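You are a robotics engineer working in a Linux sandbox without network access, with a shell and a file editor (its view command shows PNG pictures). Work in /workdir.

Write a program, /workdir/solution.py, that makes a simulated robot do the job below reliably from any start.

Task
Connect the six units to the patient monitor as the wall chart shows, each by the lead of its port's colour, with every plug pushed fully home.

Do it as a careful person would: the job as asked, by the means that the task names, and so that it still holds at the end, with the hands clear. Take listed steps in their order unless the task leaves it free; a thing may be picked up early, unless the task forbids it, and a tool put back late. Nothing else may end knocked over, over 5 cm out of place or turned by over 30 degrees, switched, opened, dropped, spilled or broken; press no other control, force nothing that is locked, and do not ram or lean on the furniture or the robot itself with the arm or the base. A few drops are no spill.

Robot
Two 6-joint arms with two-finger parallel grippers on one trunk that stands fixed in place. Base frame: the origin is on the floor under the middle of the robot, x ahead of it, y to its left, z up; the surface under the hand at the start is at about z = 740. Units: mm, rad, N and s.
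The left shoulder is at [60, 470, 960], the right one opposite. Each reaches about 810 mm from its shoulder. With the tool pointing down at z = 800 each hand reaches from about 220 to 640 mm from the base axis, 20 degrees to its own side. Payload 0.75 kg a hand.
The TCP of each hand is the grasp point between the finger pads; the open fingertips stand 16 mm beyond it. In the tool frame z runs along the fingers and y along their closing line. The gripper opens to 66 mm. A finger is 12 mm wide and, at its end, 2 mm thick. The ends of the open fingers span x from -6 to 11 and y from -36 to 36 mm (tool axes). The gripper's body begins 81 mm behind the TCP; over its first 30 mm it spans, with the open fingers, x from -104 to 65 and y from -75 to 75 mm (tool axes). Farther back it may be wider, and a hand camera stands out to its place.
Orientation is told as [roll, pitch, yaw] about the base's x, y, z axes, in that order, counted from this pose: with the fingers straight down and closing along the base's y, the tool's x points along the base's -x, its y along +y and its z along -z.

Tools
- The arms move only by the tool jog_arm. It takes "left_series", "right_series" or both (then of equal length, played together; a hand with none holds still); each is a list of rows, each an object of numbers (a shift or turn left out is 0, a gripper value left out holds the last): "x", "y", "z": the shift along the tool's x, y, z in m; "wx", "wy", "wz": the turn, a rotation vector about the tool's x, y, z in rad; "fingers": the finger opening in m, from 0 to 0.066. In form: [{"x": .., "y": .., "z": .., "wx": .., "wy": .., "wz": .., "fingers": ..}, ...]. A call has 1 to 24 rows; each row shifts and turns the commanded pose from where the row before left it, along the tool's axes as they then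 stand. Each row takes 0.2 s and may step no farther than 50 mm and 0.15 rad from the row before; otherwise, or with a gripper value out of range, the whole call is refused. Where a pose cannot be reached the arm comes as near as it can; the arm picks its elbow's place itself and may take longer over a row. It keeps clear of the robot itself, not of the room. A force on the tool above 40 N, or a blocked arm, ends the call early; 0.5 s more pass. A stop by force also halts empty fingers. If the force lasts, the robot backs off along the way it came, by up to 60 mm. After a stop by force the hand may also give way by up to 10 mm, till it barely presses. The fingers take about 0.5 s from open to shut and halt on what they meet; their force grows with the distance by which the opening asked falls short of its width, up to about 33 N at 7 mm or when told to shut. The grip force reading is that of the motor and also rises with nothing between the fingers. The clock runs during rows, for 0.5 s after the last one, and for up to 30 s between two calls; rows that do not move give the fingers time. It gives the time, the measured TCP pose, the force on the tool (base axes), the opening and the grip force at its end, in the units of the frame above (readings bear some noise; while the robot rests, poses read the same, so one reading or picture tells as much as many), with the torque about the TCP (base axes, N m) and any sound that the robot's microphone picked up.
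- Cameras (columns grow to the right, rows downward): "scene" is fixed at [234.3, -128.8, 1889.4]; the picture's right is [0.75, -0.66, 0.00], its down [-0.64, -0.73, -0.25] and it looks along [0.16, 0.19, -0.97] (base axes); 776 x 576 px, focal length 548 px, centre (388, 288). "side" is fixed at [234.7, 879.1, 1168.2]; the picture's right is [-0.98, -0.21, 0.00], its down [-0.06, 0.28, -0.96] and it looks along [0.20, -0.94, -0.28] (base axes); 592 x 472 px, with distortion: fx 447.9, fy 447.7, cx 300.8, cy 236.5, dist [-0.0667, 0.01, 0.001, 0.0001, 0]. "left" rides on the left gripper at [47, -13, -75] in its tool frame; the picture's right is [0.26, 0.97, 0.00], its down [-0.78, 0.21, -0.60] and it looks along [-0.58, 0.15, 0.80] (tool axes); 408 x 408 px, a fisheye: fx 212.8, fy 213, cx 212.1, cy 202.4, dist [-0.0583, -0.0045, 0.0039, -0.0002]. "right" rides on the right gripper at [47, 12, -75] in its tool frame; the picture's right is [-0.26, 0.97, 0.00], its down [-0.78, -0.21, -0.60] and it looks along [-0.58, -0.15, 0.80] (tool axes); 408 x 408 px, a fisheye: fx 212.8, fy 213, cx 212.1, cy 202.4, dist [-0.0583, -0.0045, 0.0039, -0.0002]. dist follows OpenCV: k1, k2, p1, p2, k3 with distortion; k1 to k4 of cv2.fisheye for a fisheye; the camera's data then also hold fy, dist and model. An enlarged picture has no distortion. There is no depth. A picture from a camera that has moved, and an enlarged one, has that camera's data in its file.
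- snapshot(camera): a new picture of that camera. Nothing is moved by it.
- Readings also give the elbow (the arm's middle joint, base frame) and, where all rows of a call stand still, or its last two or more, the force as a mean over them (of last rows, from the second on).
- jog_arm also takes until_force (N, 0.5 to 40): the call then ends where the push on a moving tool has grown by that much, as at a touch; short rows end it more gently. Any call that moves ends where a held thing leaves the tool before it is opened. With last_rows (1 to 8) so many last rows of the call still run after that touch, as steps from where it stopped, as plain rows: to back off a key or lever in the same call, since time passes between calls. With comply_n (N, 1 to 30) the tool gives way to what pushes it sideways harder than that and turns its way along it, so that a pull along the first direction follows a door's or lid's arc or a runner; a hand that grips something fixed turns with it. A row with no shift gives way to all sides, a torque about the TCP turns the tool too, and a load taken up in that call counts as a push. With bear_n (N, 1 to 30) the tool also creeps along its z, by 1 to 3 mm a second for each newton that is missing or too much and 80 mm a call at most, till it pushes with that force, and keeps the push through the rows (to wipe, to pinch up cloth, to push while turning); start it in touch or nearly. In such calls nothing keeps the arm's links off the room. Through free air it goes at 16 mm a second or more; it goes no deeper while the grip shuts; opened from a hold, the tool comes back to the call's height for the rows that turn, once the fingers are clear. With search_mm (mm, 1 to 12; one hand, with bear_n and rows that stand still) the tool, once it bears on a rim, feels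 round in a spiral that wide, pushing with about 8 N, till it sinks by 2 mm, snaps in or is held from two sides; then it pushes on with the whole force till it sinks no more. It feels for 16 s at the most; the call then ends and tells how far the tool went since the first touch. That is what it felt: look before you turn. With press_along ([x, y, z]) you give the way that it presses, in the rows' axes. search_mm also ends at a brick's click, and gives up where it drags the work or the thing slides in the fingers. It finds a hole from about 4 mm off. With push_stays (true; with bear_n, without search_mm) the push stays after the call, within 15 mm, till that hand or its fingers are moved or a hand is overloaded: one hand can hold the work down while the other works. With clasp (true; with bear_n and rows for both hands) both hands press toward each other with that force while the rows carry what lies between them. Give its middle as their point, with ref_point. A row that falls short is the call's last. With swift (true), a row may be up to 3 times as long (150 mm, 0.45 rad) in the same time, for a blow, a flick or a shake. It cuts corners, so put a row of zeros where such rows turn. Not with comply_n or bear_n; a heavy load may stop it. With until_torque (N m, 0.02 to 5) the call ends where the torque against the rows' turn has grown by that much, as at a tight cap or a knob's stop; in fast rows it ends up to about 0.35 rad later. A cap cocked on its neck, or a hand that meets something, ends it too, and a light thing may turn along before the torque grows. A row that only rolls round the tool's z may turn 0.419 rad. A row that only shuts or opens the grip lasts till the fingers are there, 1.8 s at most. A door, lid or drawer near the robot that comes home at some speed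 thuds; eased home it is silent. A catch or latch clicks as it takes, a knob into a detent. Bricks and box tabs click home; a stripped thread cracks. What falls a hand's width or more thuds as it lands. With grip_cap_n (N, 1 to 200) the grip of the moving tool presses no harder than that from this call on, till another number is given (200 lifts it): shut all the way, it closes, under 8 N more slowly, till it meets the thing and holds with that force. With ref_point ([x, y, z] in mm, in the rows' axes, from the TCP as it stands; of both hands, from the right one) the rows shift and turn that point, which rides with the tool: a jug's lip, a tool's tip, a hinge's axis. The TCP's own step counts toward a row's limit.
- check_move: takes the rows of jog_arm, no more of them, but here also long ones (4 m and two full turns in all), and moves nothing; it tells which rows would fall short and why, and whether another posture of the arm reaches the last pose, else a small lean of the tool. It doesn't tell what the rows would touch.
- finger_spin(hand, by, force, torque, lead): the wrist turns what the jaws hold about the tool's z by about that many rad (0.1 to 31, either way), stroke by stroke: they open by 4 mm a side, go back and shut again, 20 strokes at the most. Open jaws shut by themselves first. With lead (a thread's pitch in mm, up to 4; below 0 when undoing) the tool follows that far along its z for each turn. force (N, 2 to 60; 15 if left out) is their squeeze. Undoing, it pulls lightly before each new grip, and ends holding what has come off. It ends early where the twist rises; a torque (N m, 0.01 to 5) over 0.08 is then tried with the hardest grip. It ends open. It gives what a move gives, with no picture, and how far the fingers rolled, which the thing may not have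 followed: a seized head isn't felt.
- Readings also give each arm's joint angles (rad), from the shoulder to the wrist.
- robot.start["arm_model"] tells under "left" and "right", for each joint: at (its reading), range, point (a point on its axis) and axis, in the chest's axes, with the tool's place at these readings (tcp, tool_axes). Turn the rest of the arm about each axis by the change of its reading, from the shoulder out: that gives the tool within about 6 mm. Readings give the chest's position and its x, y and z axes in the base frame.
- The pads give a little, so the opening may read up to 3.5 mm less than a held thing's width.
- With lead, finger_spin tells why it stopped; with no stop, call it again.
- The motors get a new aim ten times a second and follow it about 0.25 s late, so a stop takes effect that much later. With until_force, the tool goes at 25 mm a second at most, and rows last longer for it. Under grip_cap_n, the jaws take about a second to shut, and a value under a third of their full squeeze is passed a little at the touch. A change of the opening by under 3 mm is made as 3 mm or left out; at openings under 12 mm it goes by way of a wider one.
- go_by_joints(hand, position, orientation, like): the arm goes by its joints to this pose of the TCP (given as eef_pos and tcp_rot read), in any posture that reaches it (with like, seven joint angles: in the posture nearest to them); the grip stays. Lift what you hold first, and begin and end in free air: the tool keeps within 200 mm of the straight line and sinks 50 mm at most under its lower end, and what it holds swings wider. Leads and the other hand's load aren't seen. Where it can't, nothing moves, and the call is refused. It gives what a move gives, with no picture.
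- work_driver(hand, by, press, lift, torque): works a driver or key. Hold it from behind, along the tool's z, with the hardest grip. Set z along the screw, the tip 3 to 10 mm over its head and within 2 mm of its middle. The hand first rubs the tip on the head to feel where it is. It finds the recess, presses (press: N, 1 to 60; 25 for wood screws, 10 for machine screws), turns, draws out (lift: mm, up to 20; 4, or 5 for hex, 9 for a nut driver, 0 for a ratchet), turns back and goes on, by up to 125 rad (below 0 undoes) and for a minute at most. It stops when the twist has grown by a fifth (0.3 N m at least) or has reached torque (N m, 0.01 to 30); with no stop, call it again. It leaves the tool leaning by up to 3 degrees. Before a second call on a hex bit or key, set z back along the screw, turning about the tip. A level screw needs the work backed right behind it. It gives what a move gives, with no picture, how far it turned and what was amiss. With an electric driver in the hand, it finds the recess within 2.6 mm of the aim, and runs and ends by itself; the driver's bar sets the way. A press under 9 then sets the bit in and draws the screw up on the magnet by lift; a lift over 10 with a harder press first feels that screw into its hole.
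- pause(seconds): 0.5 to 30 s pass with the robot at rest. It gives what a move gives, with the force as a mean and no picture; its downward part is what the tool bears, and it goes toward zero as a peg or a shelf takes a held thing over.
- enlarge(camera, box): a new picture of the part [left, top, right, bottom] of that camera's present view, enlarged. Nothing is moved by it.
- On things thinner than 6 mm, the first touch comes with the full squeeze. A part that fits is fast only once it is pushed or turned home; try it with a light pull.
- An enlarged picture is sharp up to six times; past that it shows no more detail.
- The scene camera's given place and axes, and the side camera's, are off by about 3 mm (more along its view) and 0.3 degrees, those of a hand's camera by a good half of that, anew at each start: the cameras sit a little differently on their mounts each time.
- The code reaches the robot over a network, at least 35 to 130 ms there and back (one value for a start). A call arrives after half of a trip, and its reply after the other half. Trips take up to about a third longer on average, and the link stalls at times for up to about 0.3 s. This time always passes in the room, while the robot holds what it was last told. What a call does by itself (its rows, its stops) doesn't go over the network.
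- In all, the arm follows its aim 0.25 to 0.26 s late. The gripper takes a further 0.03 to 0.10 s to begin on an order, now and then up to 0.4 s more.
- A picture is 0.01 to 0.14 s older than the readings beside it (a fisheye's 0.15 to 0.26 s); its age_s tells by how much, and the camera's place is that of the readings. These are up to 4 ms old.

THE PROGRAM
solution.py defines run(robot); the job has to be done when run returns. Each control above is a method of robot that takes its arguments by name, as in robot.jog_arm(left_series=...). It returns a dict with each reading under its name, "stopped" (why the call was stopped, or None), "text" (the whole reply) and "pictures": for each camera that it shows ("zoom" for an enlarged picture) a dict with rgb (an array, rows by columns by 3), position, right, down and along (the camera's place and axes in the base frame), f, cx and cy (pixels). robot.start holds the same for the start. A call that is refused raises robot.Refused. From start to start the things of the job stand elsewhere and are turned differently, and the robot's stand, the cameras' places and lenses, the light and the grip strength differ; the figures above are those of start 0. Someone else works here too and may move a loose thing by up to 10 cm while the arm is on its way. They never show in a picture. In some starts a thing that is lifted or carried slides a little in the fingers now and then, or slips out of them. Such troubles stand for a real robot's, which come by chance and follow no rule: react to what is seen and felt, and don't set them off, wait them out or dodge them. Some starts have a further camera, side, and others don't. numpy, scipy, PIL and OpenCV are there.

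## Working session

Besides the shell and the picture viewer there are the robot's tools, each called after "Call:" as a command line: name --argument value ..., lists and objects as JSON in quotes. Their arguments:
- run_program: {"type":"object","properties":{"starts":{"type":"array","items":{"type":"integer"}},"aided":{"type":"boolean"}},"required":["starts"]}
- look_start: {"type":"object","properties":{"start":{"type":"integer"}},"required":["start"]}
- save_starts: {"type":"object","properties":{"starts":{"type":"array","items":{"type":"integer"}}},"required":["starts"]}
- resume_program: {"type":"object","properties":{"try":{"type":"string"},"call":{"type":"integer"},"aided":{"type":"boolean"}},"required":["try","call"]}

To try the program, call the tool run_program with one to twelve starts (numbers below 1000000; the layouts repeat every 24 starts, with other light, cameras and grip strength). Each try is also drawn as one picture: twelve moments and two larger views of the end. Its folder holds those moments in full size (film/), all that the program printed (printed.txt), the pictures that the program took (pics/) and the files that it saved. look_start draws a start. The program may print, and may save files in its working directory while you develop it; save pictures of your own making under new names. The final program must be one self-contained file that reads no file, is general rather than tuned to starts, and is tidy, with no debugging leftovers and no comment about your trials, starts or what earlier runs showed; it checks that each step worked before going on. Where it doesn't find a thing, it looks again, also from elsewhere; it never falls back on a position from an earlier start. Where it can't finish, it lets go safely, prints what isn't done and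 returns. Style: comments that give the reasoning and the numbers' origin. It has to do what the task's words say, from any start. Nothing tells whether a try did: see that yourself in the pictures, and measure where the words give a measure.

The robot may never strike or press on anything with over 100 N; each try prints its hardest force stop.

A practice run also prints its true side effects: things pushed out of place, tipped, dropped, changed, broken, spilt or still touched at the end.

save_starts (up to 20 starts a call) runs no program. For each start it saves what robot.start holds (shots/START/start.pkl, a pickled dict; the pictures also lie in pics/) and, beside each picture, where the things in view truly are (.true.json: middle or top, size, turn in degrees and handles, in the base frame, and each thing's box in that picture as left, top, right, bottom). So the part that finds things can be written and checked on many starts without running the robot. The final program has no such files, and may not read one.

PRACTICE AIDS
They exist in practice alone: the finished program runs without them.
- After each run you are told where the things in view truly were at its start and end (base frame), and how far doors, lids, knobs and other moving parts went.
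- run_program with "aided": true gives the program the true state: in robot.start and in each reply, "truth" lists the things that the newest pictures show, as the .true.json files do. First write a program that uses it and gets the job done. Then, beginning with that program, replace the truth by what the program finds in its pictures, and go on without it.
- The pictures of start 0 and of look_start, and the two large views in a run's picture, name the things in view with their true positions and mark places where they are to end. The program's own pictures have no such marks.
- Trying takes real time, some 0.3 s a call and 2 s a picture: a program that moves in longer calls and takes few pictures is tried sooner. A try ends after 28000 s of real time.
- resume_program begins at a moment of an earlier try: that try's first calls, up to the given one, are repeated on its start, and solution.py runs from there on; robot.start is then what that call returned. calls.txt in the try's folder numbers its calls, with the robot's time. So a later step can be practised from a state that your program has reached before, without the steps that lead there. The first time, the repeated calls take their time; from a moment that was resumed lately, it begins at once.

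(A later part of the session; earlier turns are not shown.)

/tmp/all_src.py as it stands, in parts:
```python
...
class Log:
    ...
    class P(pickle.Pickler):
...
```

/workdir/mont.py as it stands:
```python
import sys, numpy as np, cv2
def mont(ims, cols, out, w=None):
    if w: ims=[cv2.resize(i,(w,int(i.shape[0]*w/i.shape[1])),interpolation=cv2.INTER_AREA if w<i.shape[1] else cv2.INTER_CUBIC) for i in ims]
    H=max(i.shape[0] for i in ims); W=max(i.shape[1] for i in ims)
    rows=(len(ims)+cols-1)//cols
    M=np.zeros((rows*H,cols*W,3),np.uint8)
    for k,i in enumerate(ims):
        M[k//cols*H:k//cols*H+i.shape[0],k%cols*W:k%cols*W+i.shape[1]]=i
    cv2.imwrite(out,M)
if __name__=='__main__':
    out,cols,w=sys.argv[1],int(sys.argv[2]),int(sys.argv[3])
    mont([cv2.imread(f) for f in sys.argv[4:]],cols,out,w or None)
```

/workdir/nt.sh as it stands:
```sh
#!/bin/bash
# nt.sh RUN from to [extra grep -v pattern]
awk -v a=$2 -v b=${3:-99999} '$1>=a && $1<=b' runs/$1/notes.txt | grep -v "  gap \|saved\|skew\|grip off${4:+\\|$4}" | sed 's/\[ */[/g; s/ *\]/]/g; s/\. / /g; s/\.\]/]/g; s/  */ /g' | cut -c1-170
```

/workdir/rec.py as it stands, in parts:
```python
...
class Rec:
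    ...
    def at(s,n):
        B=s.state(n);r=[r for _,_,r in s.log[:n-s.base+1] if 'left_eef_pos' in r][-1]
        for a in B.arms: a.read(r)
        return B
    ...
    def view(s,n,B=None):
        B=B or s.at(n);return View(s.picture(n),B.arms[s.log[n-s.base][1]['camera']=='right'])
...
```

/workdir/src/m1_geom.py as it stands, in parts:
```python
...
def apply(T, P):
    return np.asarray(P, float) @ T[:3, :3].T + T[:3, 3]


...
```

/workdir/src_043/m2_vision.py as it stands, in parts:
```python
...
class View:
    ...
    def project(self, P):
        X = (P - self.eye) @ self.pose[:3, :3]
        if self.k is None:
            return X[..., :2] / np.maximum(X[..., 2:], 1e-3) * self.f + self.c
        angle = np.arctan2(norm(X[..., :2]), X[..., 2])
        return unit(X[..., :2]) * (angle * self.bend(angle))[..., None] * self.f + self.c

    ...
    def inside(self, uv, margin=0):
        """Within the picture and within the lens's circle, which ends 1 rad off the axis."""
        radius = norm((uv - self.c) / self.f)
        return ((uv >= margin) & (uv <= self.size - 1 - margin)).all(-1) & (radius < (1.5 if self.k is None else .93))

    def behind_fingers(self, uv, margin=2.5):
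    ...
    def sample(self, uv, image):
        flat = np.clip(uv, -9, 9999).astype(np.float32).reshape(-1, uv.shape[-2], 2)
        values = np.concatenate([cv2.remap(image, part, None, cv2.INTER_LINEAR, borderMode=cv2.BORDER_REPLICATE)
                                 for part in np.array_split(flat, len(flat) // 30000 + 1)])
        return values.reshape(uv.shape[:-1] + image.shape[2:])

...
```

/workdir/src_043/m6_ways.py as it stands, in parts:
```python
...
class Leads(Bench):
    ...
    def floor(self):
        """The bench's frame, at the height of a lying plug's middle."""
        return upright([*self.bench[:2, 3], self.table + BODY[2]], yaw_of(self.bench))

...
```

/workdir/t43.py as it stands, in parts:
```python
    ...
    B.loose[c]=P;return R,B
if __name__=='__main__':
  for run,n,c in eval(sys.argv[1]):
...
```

View /workdir/runs/043_start142/film.png

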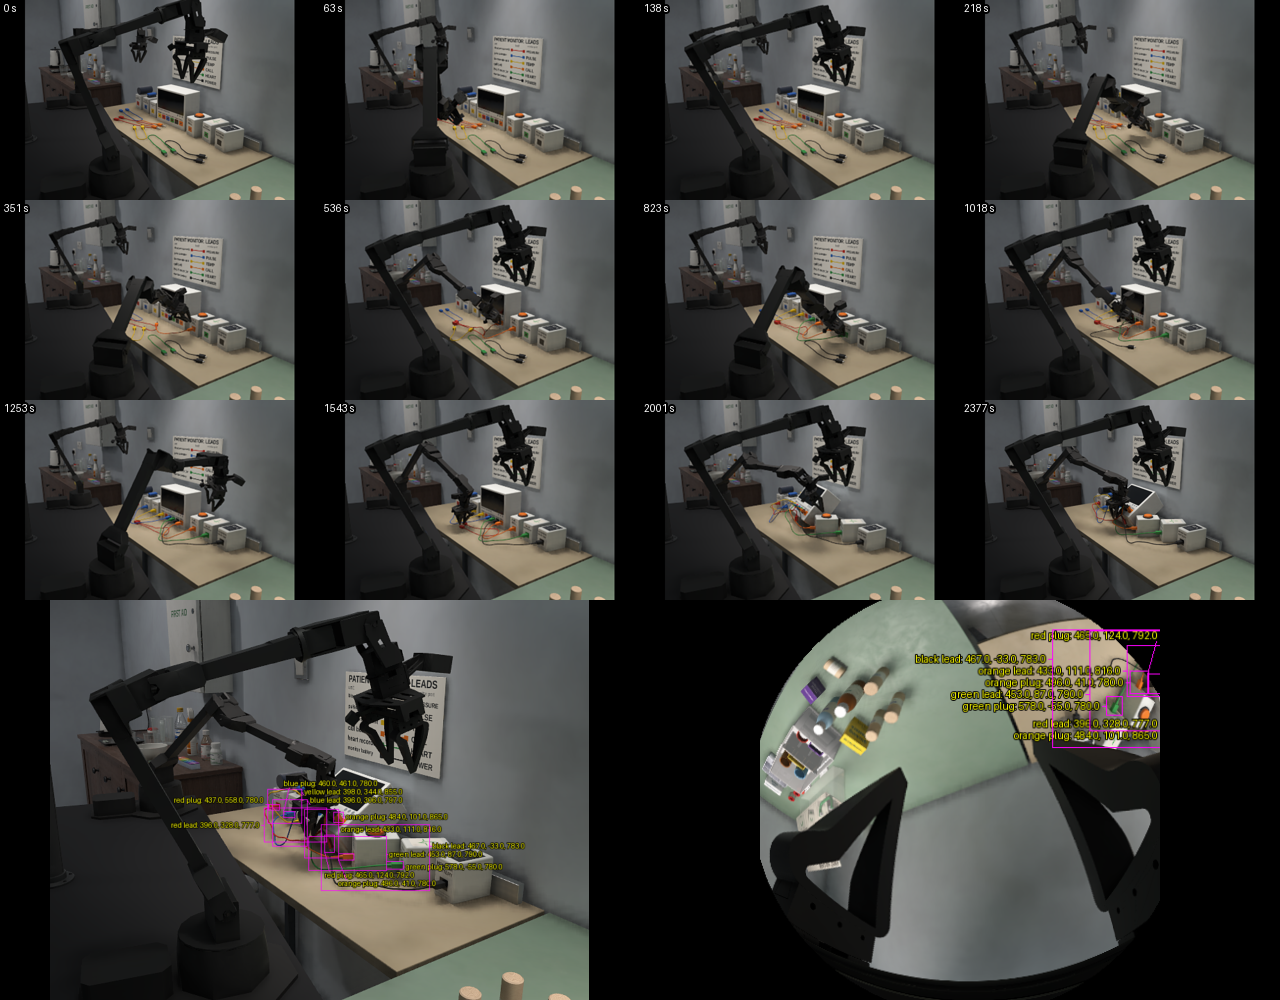

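```bash
cd /workdir && ./nt.sh 043_start122 45 100 | grep fit | cut -c1-90; python3 - <<'EOF'
from rec import *
for s in (122,142,143,129,134,126):
    R=Rec('043_start%d'%s);print(s,[i for i,(n,k,r) in enumerate(R.log) if n=='snapshot'][:16])
EOF
```

```text
58 fit red 70 0.90 [259, 244, 740, -2, 9, 119]
58 fit red 6 0.00 [268, 215, 749, 0, 0, -63]
59 fit red 37 0.73 [222, 211, 736, 72, 19, -86]
59 fit red 6 0.00 [268, 215, 749, 0, 0, -62]
60 fit blue 118 0.98 [300, 374, 745, 2, -1, 95]
60 fit blue 118 0.99 [346, 378, 746, 2, -2, 95]
63 fit red 96 0.97 [218, 225, 746, 0, -1, 118]
64 fit orange 109 0.79 [386, -37, 744, -3, -1, -103]
64 fit orange 106 0.76 [432, -47, 743, -1, -4, -105]
64 fit orange 13 0.12 [440, -28, 744, 55, -9, 82]
65 fit orange 116 0.85 [386, -37, 745, -1, -1, -102]
65 fit orange 107 0.77 [432, -47, 744, -2, -2, -103]
65 fit orange 9 0.00 [439, -17, 746, 1, -3, 46]
68 fit yellow 103 0.92 [286, -161, 746, -2, -1, 136]
68 fit yellow 97 0.92 [333, -114, 743, 2, 5, 128]
69 fit orange 115 0.87 [431, -45, 744, -5, 0, -102]
73 fit green 139 0.95 [393, -437, 746, -2, -1, -105]
73 fit green 105 0.98 [346, -418, 746, -2, -1, -107]
74 fit black 142 0.98 [488, -348, 746, -2, 0, -59]
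74 fit black 100 0.95 [444, -372, 746, -2, 0, -55]
122 [57, 62, 67, 72, 76, 178, 232, 237, 281, 305, 357, 416, 543, 590, 622, 625]
142 [55, 60, 63, 67, 71, 158, 249, 385, 388, 427, 493, 540, 575, 604, 611, 637]
143 [60, 64, 68, 72, 76, 182, 203, 224, 228, 232, 236, 255, 273, 277, 281, 285]
129 [57, 63, 70, 75, 78, 165, 219, 270, 273, 317, 337, 340, 343, 397, 401, 403]
134 [57, 63, 68, 75, 80, 166, 228, 278, 325, 376, 439, 473, 507, 510, 555, 589]
126 [52, 56, 61, 65, 70, 72, 87, 174, 250, 287, 343, 390, 395, 399, 425, 462]
```

```bash
cd /workdir && cat > mo.py <<'EOF'
"""mo.py k "RUN:(from,to)" ...: mosaic plan (bench frame) of all hand pictures between calls"""
from rec import *
def mosaic(R,a,b,k=1.3,ys=(540,-540),xs=(60,-320)):
    B=R.at(b);F=B.floor()
    y,x=np.meshgrid(np.arange(ys[0],ys[1],-1/k),np.arange(xs[0],xs[1],-1/k));P=apply(F,np.stack([x,y,-3+0*x],-1))
    out=np.zeros(P.shape);best=np.zeros(P.shape[:2])
    for n in range(a,b+1):
        m,kw,r=R.log[n]
        if m not in('snapshot','enlarge'): continue
        v=R.view(n);uv=v.project(P)
        du=np.gradient(uv,axis=0);dv=np.gradient(uv,axis=1);res=np.abs(du[...,0]*dv[...,1]-du[...,1]*dv[...,0])
        res*=v.inside(uv)*~v.behind_fingers(uv)
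        use=res>best;out[use]=v.sample(uv,v.rgb)[use];best[use]=res[use]
    im=(255*np.clip(out[:,:,::-1]/np.percentile(out,97),0,1)**.8).astype(np.uint8)
    cv2.putText(im,'%s %d-%d'%(R.dir[-12:],a,b),(4,14),0,.5,(0,0,0),3);cv2.putText(im,'%s %d-%d'%(R.dir[-12:],a,b),(4,14),0,.5,(0,255,255),1);return im
def first(R):
    s=[i for i,(n,k,r) in enumerate(R.log) if n=='snapshot'];e=s[4]
    while R.log[e+1][0]=='enlarge': e+=1
    return s[0],e
if __name__=='__main__':
    ims=[];k=float(sys.argv[1]);cols=int(sys.argv[2])
    for a in sys.argv[3:]:
        run,cs=a.split(':');R=Rec(run)
        for c in eval(cs) if cs else [first(R)]:
            ims.append(mosaic(R,c[0],c[1],k,*([(c[2]+250,c[2]-250)] if len(c)>2 else [])))
    mont(ims,cols,'v/a.png')
EOF
OMP_NUM_THREADS=1 python3 mo.py 1.3 1 043_start122: 043_start142: 043_start143:
```

```text
(no output)
```

View /workdir/v/a.png

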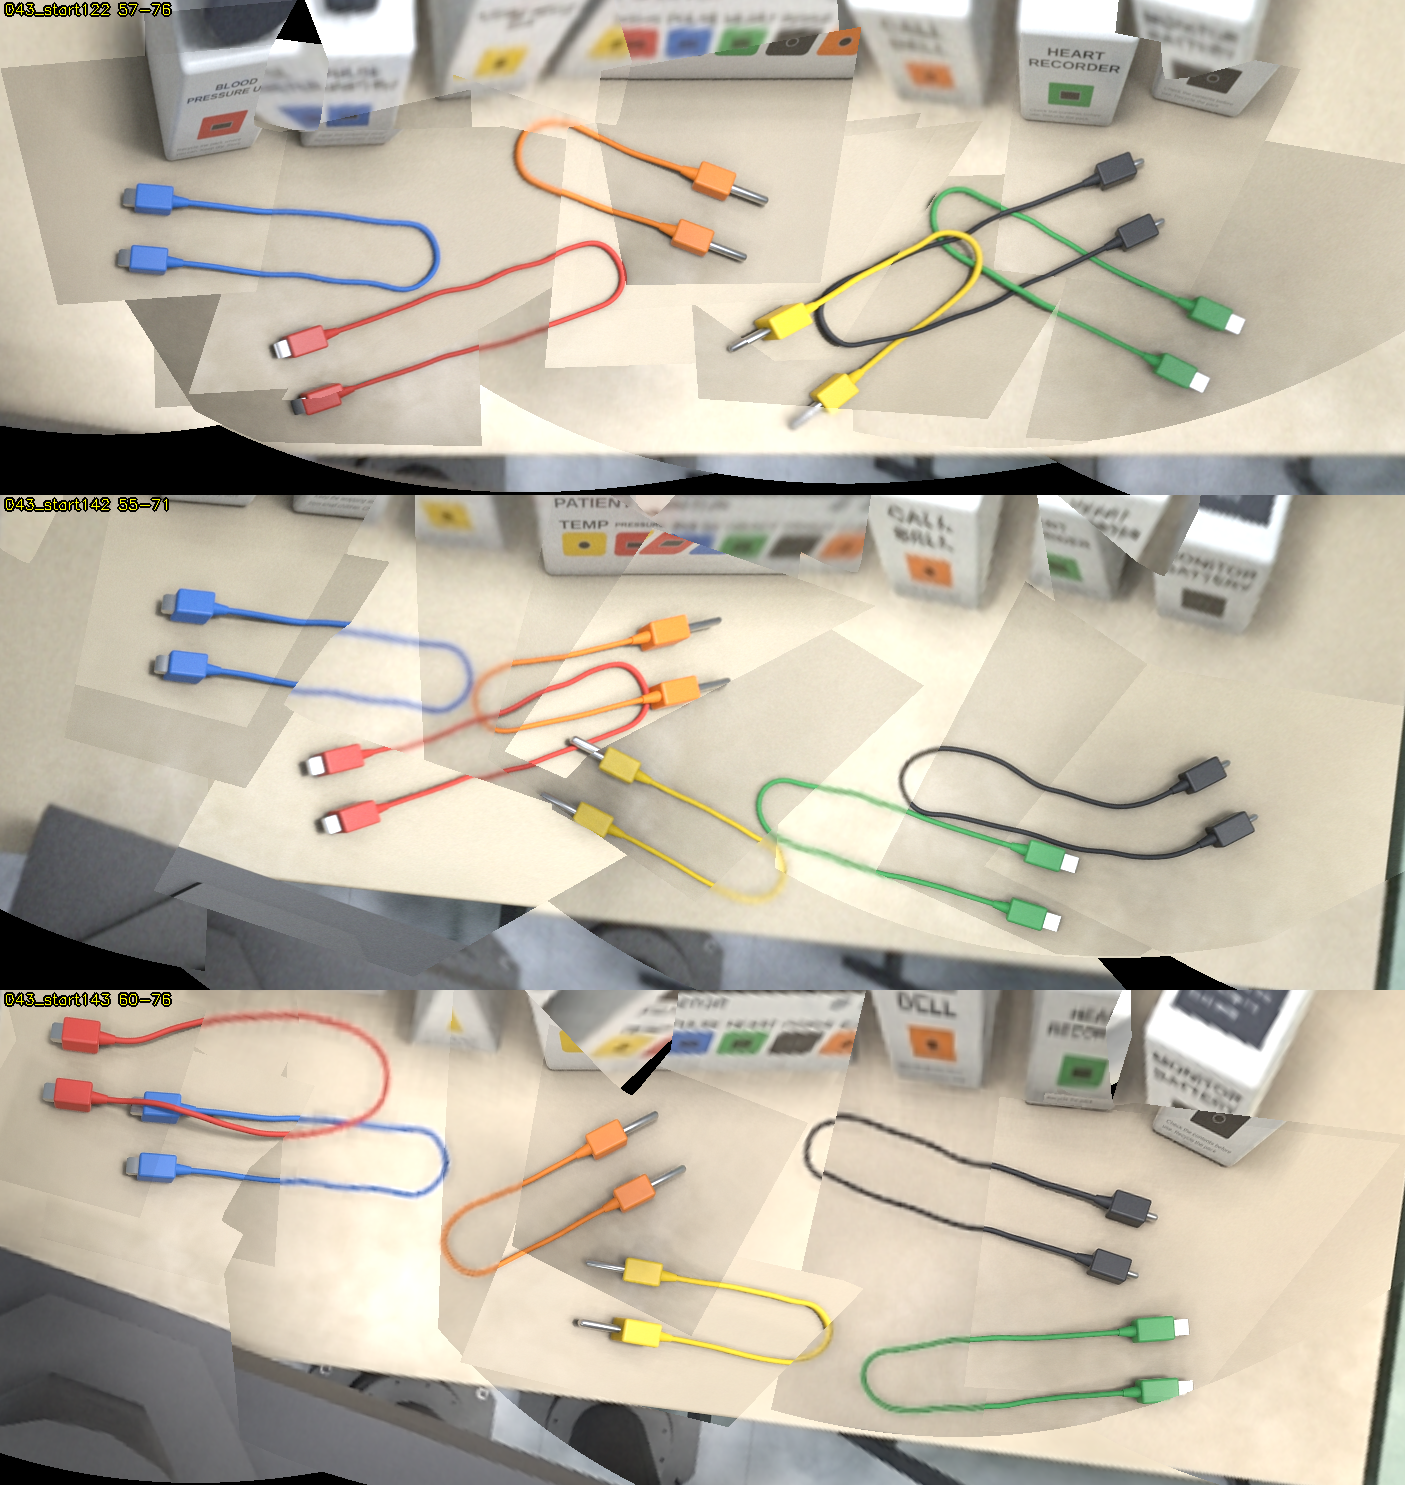

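```bash
cd /workdir; OMP_NUM_THREADS=1 python3 mo.py .85 2 043_start120: 042_start97: 043_start123: 041_start76: 036_start5: 043_start126: 041_start79: 041_start80: 043_start129: 042_start106: && cp v/a.png v/b.png;  OMP_NUM_THREADS=1 python3 mo.py .85 2 042_start107: 042_start108: 043_start133: 043_start134: 042_start111: 042_start112: 043_start137: 041_start90: 043_start139: 042_start116: 043_start141:
```

```text
Traceback (most recent call last):
  File "/workdir/mo.py", line 25, in <module>
    ims.append(mosaic(R,c[0],c[1],k,*([(c[2]+250,c[2]-250)] if len(c)>2 else [])))
               ~~~~~~^^^^^^^^^^^^^^^^^^^^^^^^^^^^^^^^^^^^^^^^^^^^^^^^^^^^^^^^^^^^
  File "/workdir/mo.py", line 4, in mosaic
    B=R.at(b);F=B.floor()
                ~~~~~~~^^
  File "/tmp/all_src.py", line 1473, in floor
    return upright([*self.bench[:2, 3], self.table + BODY[2]], yaw_of(self.bench))
                     ^^^^^^^^^^
  File "/tmp/all_src.py", line 1101, in bench
    return self.devices['monitor'] if self.backed is None else self.backed
                                      ^^^^^^^^^^^
AttributeError: 'Job' object has no attribute 'backed'
```

View /workdir/v/b.png

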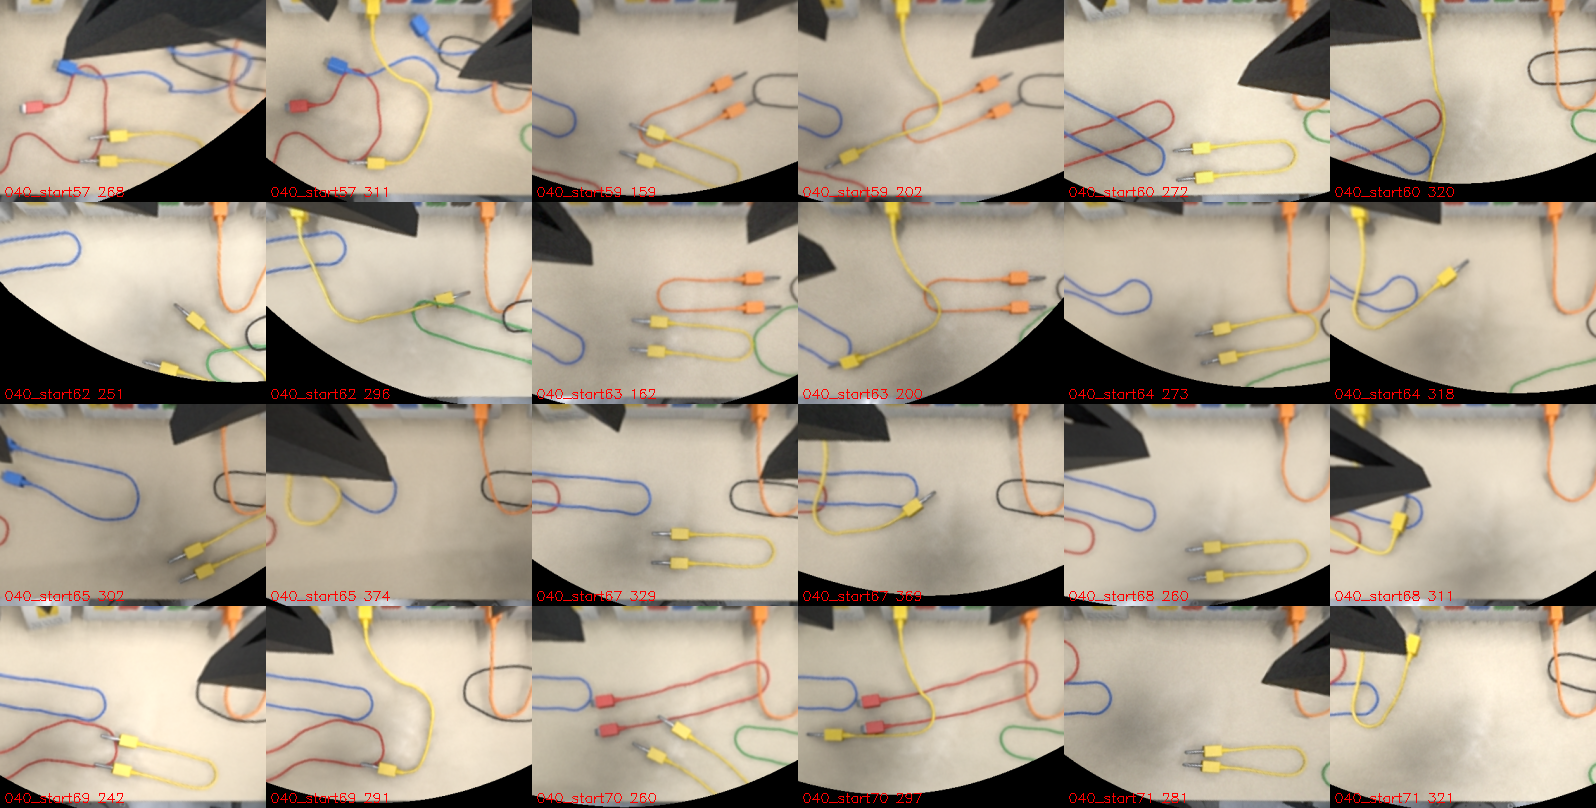

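View /workdir/v/a.png

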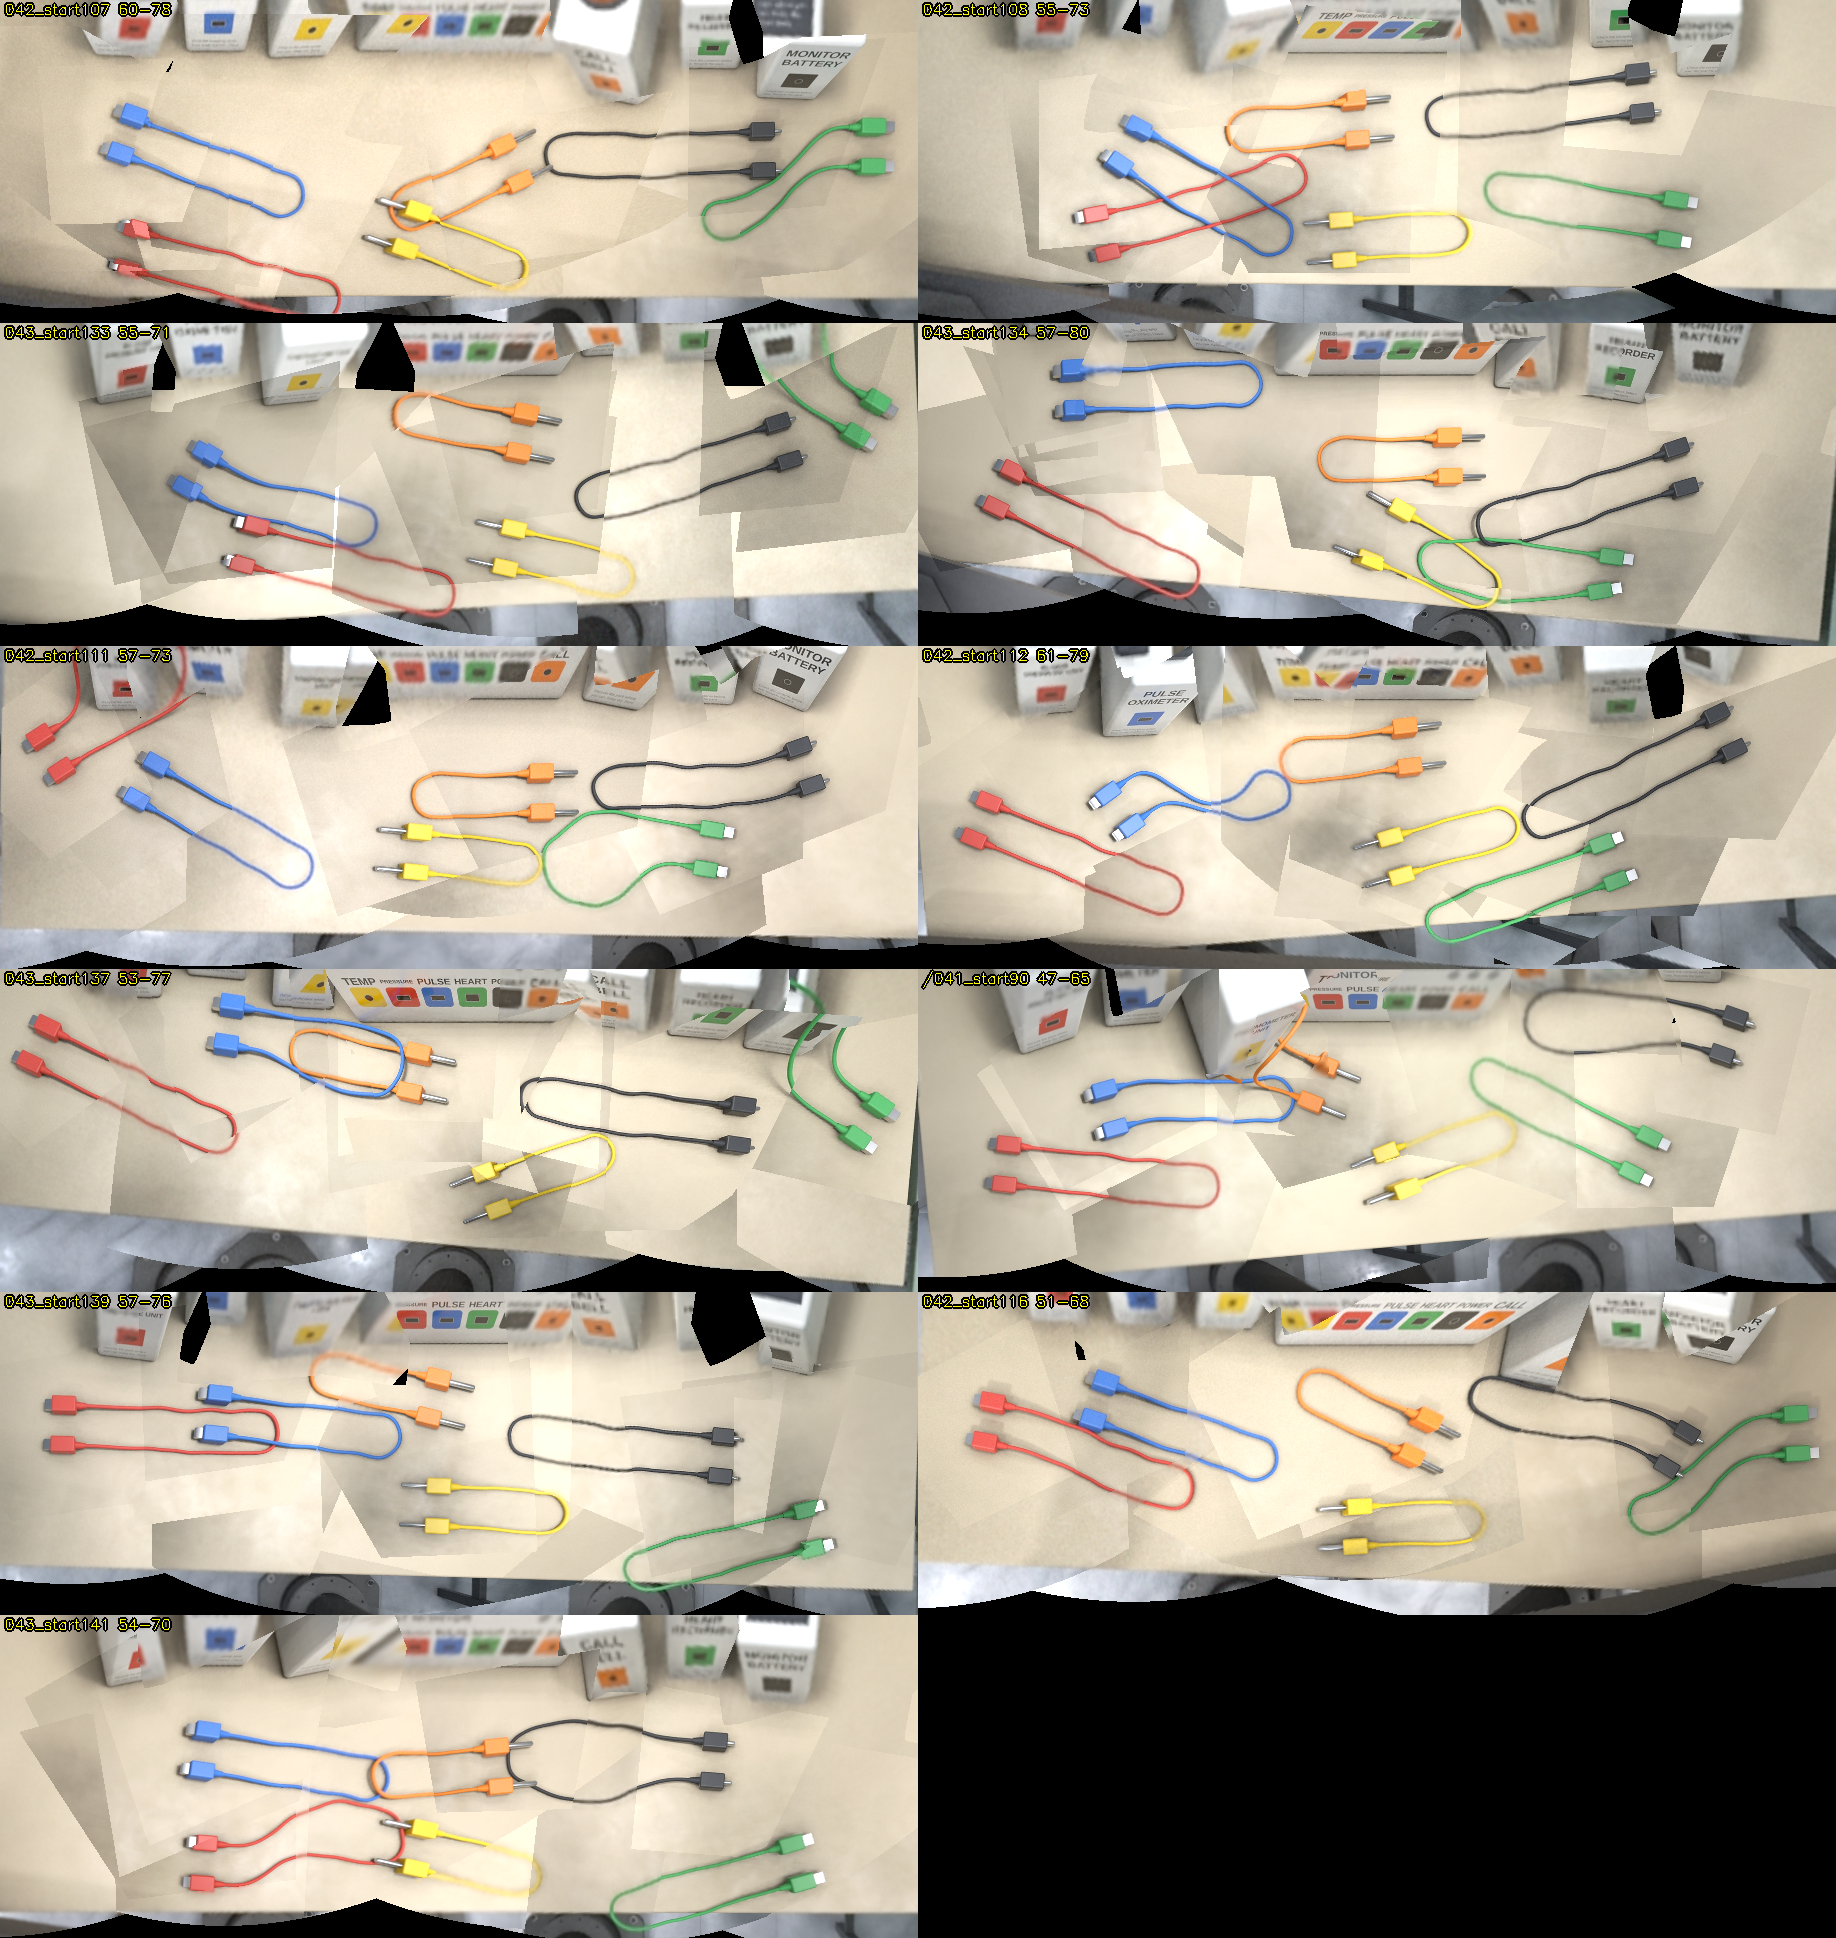

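```bash
cd /workdir && OMP_NUM_THREADS=1 python3 mo.py .75 2 043_start120: 042_start97: 043_start123: 041_start76: 043_start126: 041_start79: 041_start80: 043_start129: 042_start106:
```

```text
(no output)
```

View /workdir/v/a.png

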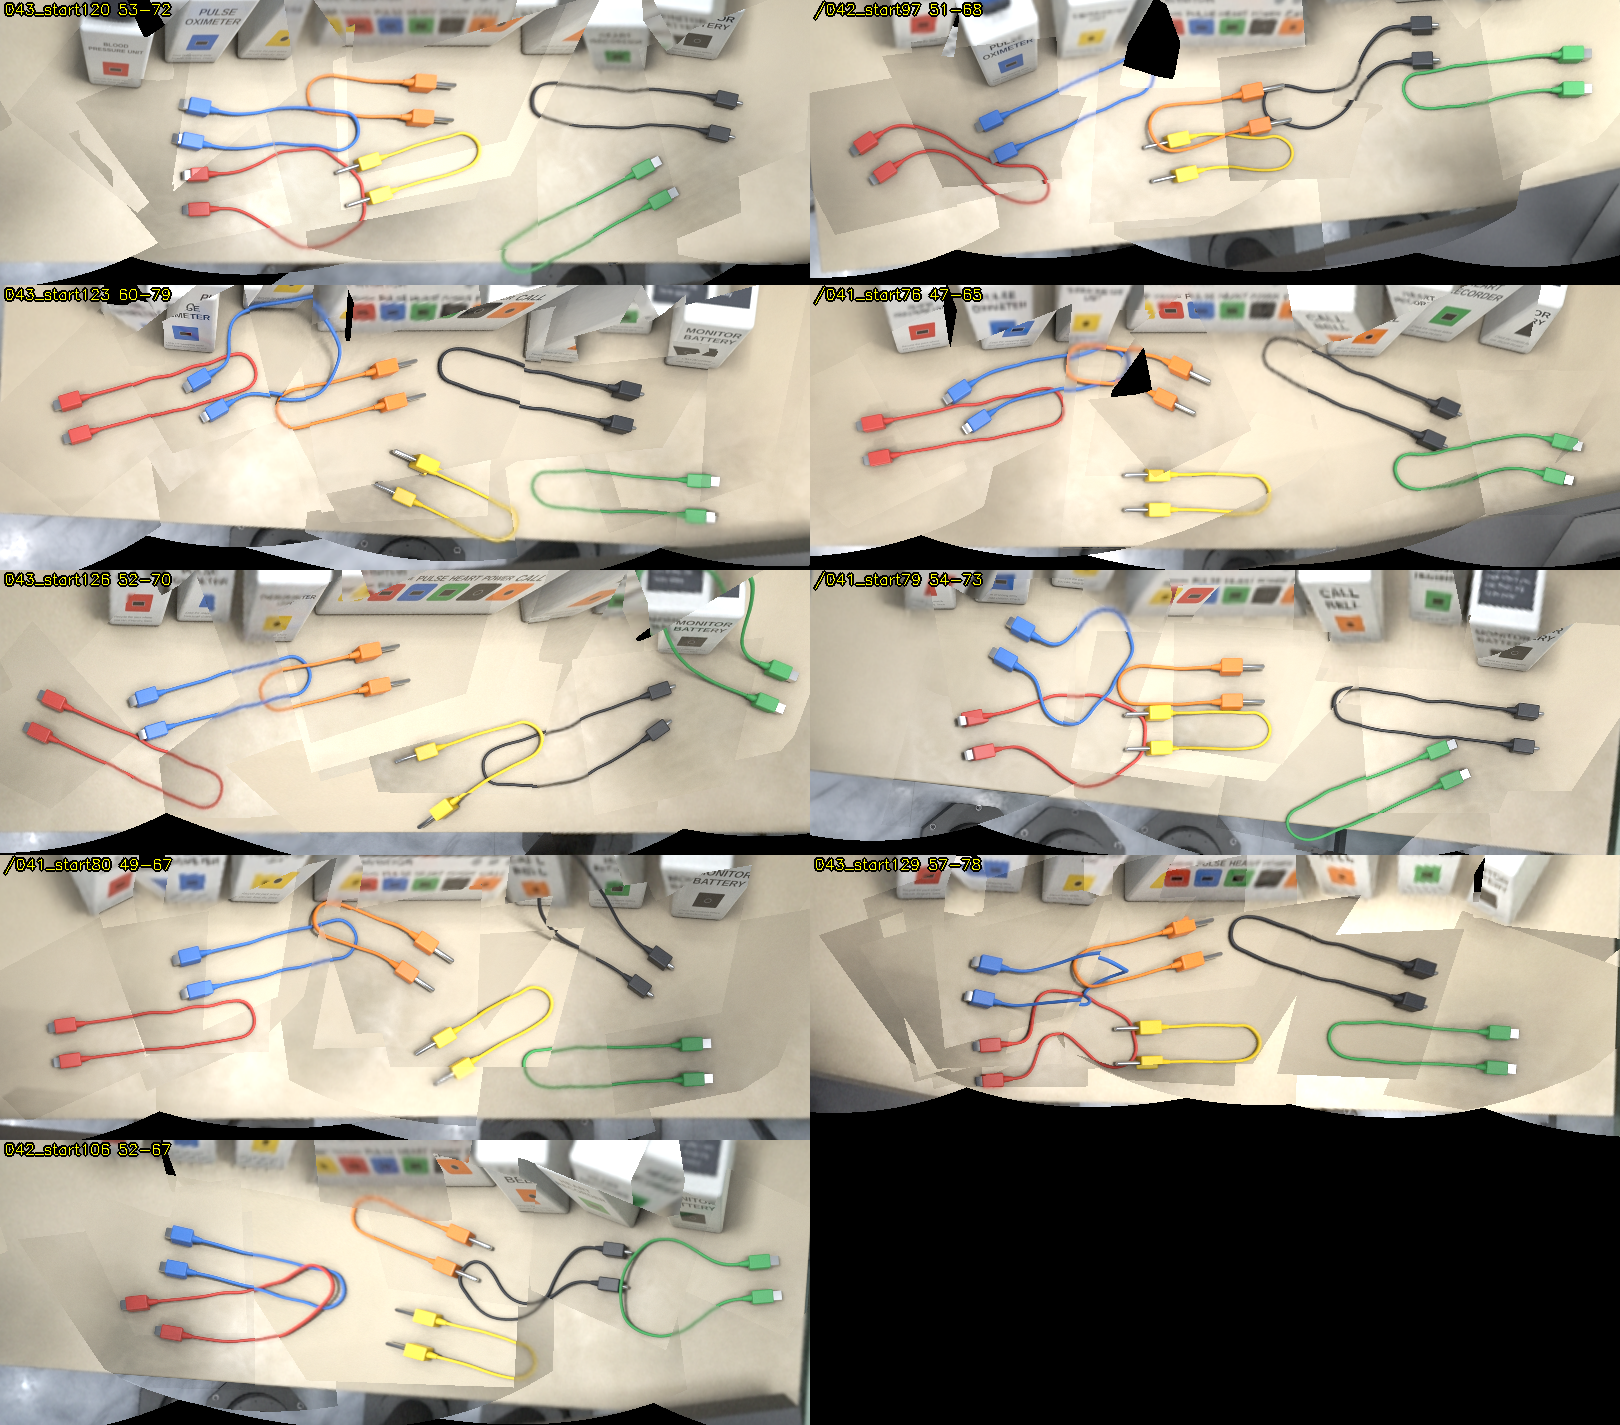

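```bash
cd /workdir && cat exp/common.py; sed -n 1,135p src/m2_vision.py; cat src/m4_room.py | sed -n 1,75p
```

```text
def prepare(robot):
    B=Job(robot)
    for a in B.arms: a.command(PARK)
    for a in B.arms:
        B.calibrate(a);B.park(a)
    for a in B.arms:
        B.use(a);B.find_units(a)
    save(B);return B
def say(A,P,col,tag):
    note(tag,eul(inv(P)@along(A.pose@A.held,14+TIP[col])).round(1),'F',(P[:3,:3].T@A.force).round(0),A.opening,*extra(A.reply))
def raw(A,rows,**k):
    A.read(ROBOT.jog_arm(**{A.hand+'_series':rows},**k));A.aim=A.readings.copy()
def watch(P,start=0,cam='side'):
    c=pickle.load(open('/workdir/shots/%d/start.pkl'%start,'rb'))['pictures'][cam]
    X=apply(inv(camera_pose(c)),apply(P,[-10,0,0]));u,v=X[:2]/X[2]*c['f']+[c['cx'],c['cy']]
    ROBOT.enlarge(camera=cam,box=[int(u-49),int(v-39),int(u+49),int(v+39)])
def upto(B,col,name):
    plugs=sorted(B.locate(col),key=lambda T:T[0,3])
    for plug in plugs[::-1 if name=='monitor' else 1]:
        way=B.way_in(col,plug,name)
        if way: break
    A=way[0];B.pick(col,plug,*way);B.inspect(A,col);B.carry(A,col,*B.approach(A,A.held,col,name));B.inspect(A,col);B.sight_port(A,col,name);save(B);return A
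def again(robot):
    """the saved state that belongs to the moment this run resumes at"""
    import glob
    best=None
    for f in sorted(glob.glob('/workdir/runs/*/state_*.key')):
        k=pickle.load(open(f,'rb'))
        d=abs(k[0]-robot.start['time'])+np.abs(np.array(k[1])-robot.start['left_eef_pos']-np.array(robot.start['right_eef_pos'])).sum()
        if best is None or d<=best[0]: best=d,f
    f=best[1];print('restored',f[14:],'%.1f'%best[0]);return restore(f.split('/')[-2],int(f.split('_')[-1][:-4]))
from m1_geom import *

# ---------------------------------------------------------------- pictures
# A finger as two convex pieces in the tool frame, y counted outward from its pad.
FINGER = (np.array([[0, 0, 15], [10, 0, 15.5], [0, 2, 15], [10, 2, 15.5], [-21, 6, -54], [20, 5.5, -37],
                    [23, 20, -38], [-15, 20, -54], [20, 7, -60]]),
          np.array([[x, y, z] for y in (6.5, 34)
                    for x, z in ((20, -37), (28, -43), (32, -54), (28, -81), (-20, -81), (-20, -56))]))
FINGER_PLANES = [ConvexHull(piece).equations for piece in FINGER]
# Hue of each lead in degrees, and how far light and camera may shift it.
HUE = {'red': (4, 11), 'orange': (24, 10), 'yellow': (48, 12), 'green': (125, 35), 'blue': (219, 22)}
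WHITE = np.array([1.03, 1, .95])  # the tint of the monitor's face that these hues go with


def camera_pose(picture):
    axes = np.c_[picture['right'], picture['down'], picture['along']]
    return frame(Rotation.from_matrix(axes).as_matrix(), picture['position'])


class View:
    """A hand camera's picture, placed by the arm's joints and calibration rather than by the given pose."""

    def __init__(self, picture, arm):
        self.arm, self.readings, self.opening = arm, arm.readings.copy(), arm.opening
        self.rgb = np.float32(np.minimum(picture['rgb'] * arm.gains, 255 * arm.gains.min()))  # glare stays white
        self.size = np.array(self.rgb.shape[1::-1])
        self.f = np.array([picture['f'], picture.get('fy', picture['f'])])
        self.c = np.array([picture['cx'], picture['cy']])
        self.k = picture['dist'] if picture.get('model') == 'fisheye' else None
        self.place()

    def place(self):
        self.tool = forward(self.arm.hand, self.readings + self.arm.offsets)
        self.pose = self.tool @ self.arm.mount
        self.eye = self.pose[:3, 3]

    def bend(self, angle):
        return np.polyval([*self.k[::-1], 1], np.minimum(angle, 1.4) ** 2)

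    def project(self, P):
        X = (P - self.eye) @ self.pose[:3, :3]
        if self.k is None:
            return X[..., :2] / np.maximum(X[..., 2:], 1e-3) * self.f + self.c
        angle = np.arctan2(norm(X[..., :2]), X[..., 2])
        return unit(X[..., :2]) * (angle * self.bend(angle))[..., None] * self.f + self.c

    def rays(self, uv):
        m = (uv - self.c) / self.f
        z = np.ones_like(m[..., :1])
        if self.k is not None:
            angle = radius = norm(m)[..., None]
            for _ in range(6):
                angle = radius / self.bend(angle)
            m, z = unit(m) * np.sin(angle), np.cos(angle)
        return unit(np.concatenate([m, z], -1)) @ self.pose[:3, :3].T

    def on_level(self, uv, z):
        d = self.rays(uv)
        return self.eye + d * (z - self.eye[2]) / np.minimum(d[..., 2:], -1e-3)

    def inside(self, uv, margin=0):
        """Within the picture and within the lens's circle, which ends 1 rad off the axis."""
        radius = norm((uv - self.c) / self.f)
        return ((uv >= margin) & (uv <= self.size - 1 - margin)).all(-1) & (radius < (1.5 if self.k is None else .93))

    def behind_fingers(self, uv, margin=2.5):
        d = self.rays(uv) @ self.tool[:3, :3]
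        hit = np.zeros(d.shape[:-1], bool)
        for side, planes in itertools.product((-1, 1), FINGER_PLANES):
            eye = self.arm.mount[:3, 3] * [1, side, 1] - [0, self.opening / 2, 0]
            rate = (d * [1, side, 1]) @ planes[:, :3].T
            t = (margin - planes[:, :3] @ eye - planes[:, 3]) / np.where(np.abs(rate) < 1e-9, 1e-9, rate)
            hit |= np.where(rate < 0, t, 0).max(-1) < np.where(rate > 0, t, 1e9).min(-1)
        return hit

    def sample(self, uv, image):
        flat = np.clip(uv, -9, 9999).astype(np.float32).reshape(-1, uv.shape[-2], 2)
        values = np.concatenate([cv2.remap(image, part, None, cv2.INTER_LINEAR, borderMode=cv2.BORDER_REPLICATE)
                                 for part in np.array_split(flat, len(flat) // 30000 + 1)])
        return values.reshape(uv.shape[:-1] + image.shape[2:])

    def balance(self, P, share):
        """Takes a share of the camera's colour cast out of this and all later views; P are mostly white points."""
        uv = self.project(P)
        whites = self.sample(uv, self.rgb)[self.inside(uv) & ~self.behind_fingers(uv)]
        if len(whites) > len(P) / 2:
            cast = (np.median(whites, 0) + 1) / WHITE
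            change = (cast.mean() / cast) ** share
            self.arm.gains, self.rgb = self.arm.gains * change, self.rgb * np.float32(change)

    def cover(self, P, colour, black=.5):
        """How far each point is seen in a lead's colour. Against the table, which fills most views, black is half as
        bright; a glossy top two thirds."""
        rgb = self.sample(self.project(P), self.rgb)
        if colour == 'black':
            return ramp(rgb.max(-1) / np.percentile(self.rgb.max(-1), 70), black, black - .15) * pale(rgb)
        return likeness(rgb, colour)

    def clutter(self, P, own=None):
        """How far any lead covers each point. The own lead, which is about to move, counts less, and a point out of
        sight counts a little."""
        uv = self.project(P)
        covered = np.max([self.cover(P, colour) * (.3 if colour == own else 1) for colour in COLOURS], 0)
        return np.where(self.inside(uv) & ~self.behind_fingers(uv), covered, .05)


def ramp(x, low, high):
    return np.clip((x - low) / (high - low), 0, 1)


def likeness(rgb, colour):
    hsv = cv2.cvtColor(np.ascontiguousarray(rgb, np.float32).reshape(-1, 1, 3), cv2.COLOR_RGB2HSV).reshape(rgb.shape)
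    hue, width = HUE[colour]
    off = np.abs((hsv[..., 0] - hue + 180) % 360 - 180) / width
    saturation = hsv[..., 1] * hsv[..., 2] / (hsv[..., 2] + 12)  # grain makes dark pixels look saturated
    least = .38 if colour in ('orange', 'yellow') else .25       # the table is a pale tint of these two
    return ramp(off, 1.3, .7) * ramp(saturation, least, least + .18)


def pale(rgb):
    return ramp(np.ptp(rgb, axis=-1) / (rgb.max(-1) + 10), .35, .25)


def darker(a, b):
    return ramp(np.log((b.mean(-1) + 8) / (a.mean(-1) + 8)), 0, .45)


def dark_edge(inner, outer):
    return darker(inner, outer) * pale(outer)


def plate_edge(colour):
    if colour == 'black':  # the other plates are dark too, but their channels differ by over 0.3 of the face's white
        return lambda inner, outer: dark_edge(inner, outer) * ramp(np.ptp(inner, axis=-1) / (outer.mean(-1) + 5), .25, .16)
    return lambda inner, outer: (ramp(likeness(inner, colour) - likeness(outer, colour), 0, 1) * pale(outer)
from m3_arm import *

# ---------------------------------------------------------------- keeping clear
def box(T, low, high, margin):
    """An obstacle: the box from low to high in the frame T, to be cleared by margin."""
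    low, high = np.array(low, float), np.array(high, float)
    return inv(along(T, *(low + high) / 2)), (high - low) / 2, margin


def shell(low, high, spacing=24):
    """Points on the faces of a box."""
    grid = np.array(list(itertools.product(*(np.linspace(a, b, int((b - a) / spacing) + 2) for a, b in zip(low, high)))))
    return grid[(np.isclose(grid, low) | np.isclose(grid, high)).any(1)]


# The hand in the tool frame, from side views of it: sections through a finger (z, the two ends in x, thickness),
# and the finger rail, the motor, the camera, and the housing that stands out on the other side.
FINGER_SECTIONS = np.array([[16, 0, 10, 2], [0, -5, 13, 9], [-18, -12, 17, 17], [-37, -20, 24, 26], [-48, -27, 30, 29],
                            [-76, -20, 20, 29]], float)
HAND_POINTS = np.vstack([shell([-20, -79, -105], [20, 79, -75]), shell([-36, -32, -150], [33, 32, -90]),
                         shell([44, -25, -92], [66, 25, -72]),
                         [[x, y, z] for y in (-25, 0, 25)
                          for x, z in ((-102, -94), (-113, -116), (-73, -137), (-66, -112), (-84, -103), (-93, -128))]])
ARM_RADIUS = 36.


def hand_points(opening):
    z = np.r_[16:-40:-9, -48, -62]
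    near, far, thick = (np.interp(-z, -FINGER_SECTIONS[:, 0], column) for column in FINGER_SECTIONS[:, 1:].T)
    fingers = [np.c_[x, side * (opening / 2 + y), z] for x in (near, far) for y in (0 * thick, thick) for side in (-1, 1)]
    return np.vstack(fingers + [HAND_POINTS])


def clearance(arm, qs, boxes, opening, held=None, share=1):
    """For each posture, how many mm the arm (and a held plug's points) keeps beyond a share of the boxes' margins."""
    joints, _, R, tcp = links(arm.hand, np.atleast_2d(qs))
    local = hand_points(opening) if held is None else np.vstack([hand_points(opening), held])
    hand = local @ R.transpose(0, 2, 1) + tcp[:, None]
    elbow, wrist = joints[:, 2:3], joints[:, 3:4]
    limbs = np.hstack([elbow + np.linspace(0, 1, 8)[:, None] * (wrist - elbow), wrist + 35 * R[:, None, :, 2]])
    points = np.hstack([hand, limbs])
    radii = np.r_[np.zeros(len(local)), np.full(limbs.shape[1], ARM_RADIUS)]
    # The hand must also stay off its own upper arm.
    upper = elbow - SHOULDER[arm.hand]
    lever = hand - SHOULDER[arm.hand]
    foot = np.clip((lever * upper).sum(-1) / (UPPER @ UPPER), 0, 1)
    least = norm(lever - foot[..., None] * upper).min(1) - 75
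    middle = (points.min((0, 1)) + points.max((0, 1))) / 2
    extent = np.ptp(points, axis=(0, 1)) / 2 + ARM_RADIUS
    for into, half, margin in boxes:
        if (np.abs(apply(into, middle)) - np.abs(into[:3, :3]) @ extent - half).max() < margin + 30:
            beyond = np.abs(apply(into, points)) - half
            distance = norm(np.maximum(beyond, 0)) + np.minimum(beyond.max(-1), 0)
            least = np.minimum(least, (distance - radii).min(1) - share * margin)
    return np.minimum(least, 30)


def plan(start, goal, free, rng, tries=150):
    """A joint path from start to goal whose postures all pass free(); None if none is found.

    Two random trees grow towards each other (RRT-connect); the path is then straightened.
    """
    def open_way(a, b):
        qs = np.linspace(a, b, int(norm((b - a) * [3, 3, 3, 1, 1.5, 1]) / .07) + 2)[1:]
        return free(qs[::-4]).all() and free(qs).all()

    if open_way(start, goal):
        return [goal]
    trees = [[start]], [[goal]]
    for i in range(tries):
        grown, other = trees[i % 2], trees[1 - i % 2]
        # Raising the arm is what mostly helps, so the samples lean that way.
        aim = start + rng.uniform(-.1, 1.1) * (goal - start) + rng.normal([0, -.3, -.05, 0, 0, 0], [.2, .25, .25, .4, .4, .4])
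        branch = min(grown, key=lambda path: norm(path[-1] - aim))
        aim = branch[-1] + (aim - branch[-1]) * min(1, rng.uniform(.2, 1.5) / norm(aim - branch[-1]))
```

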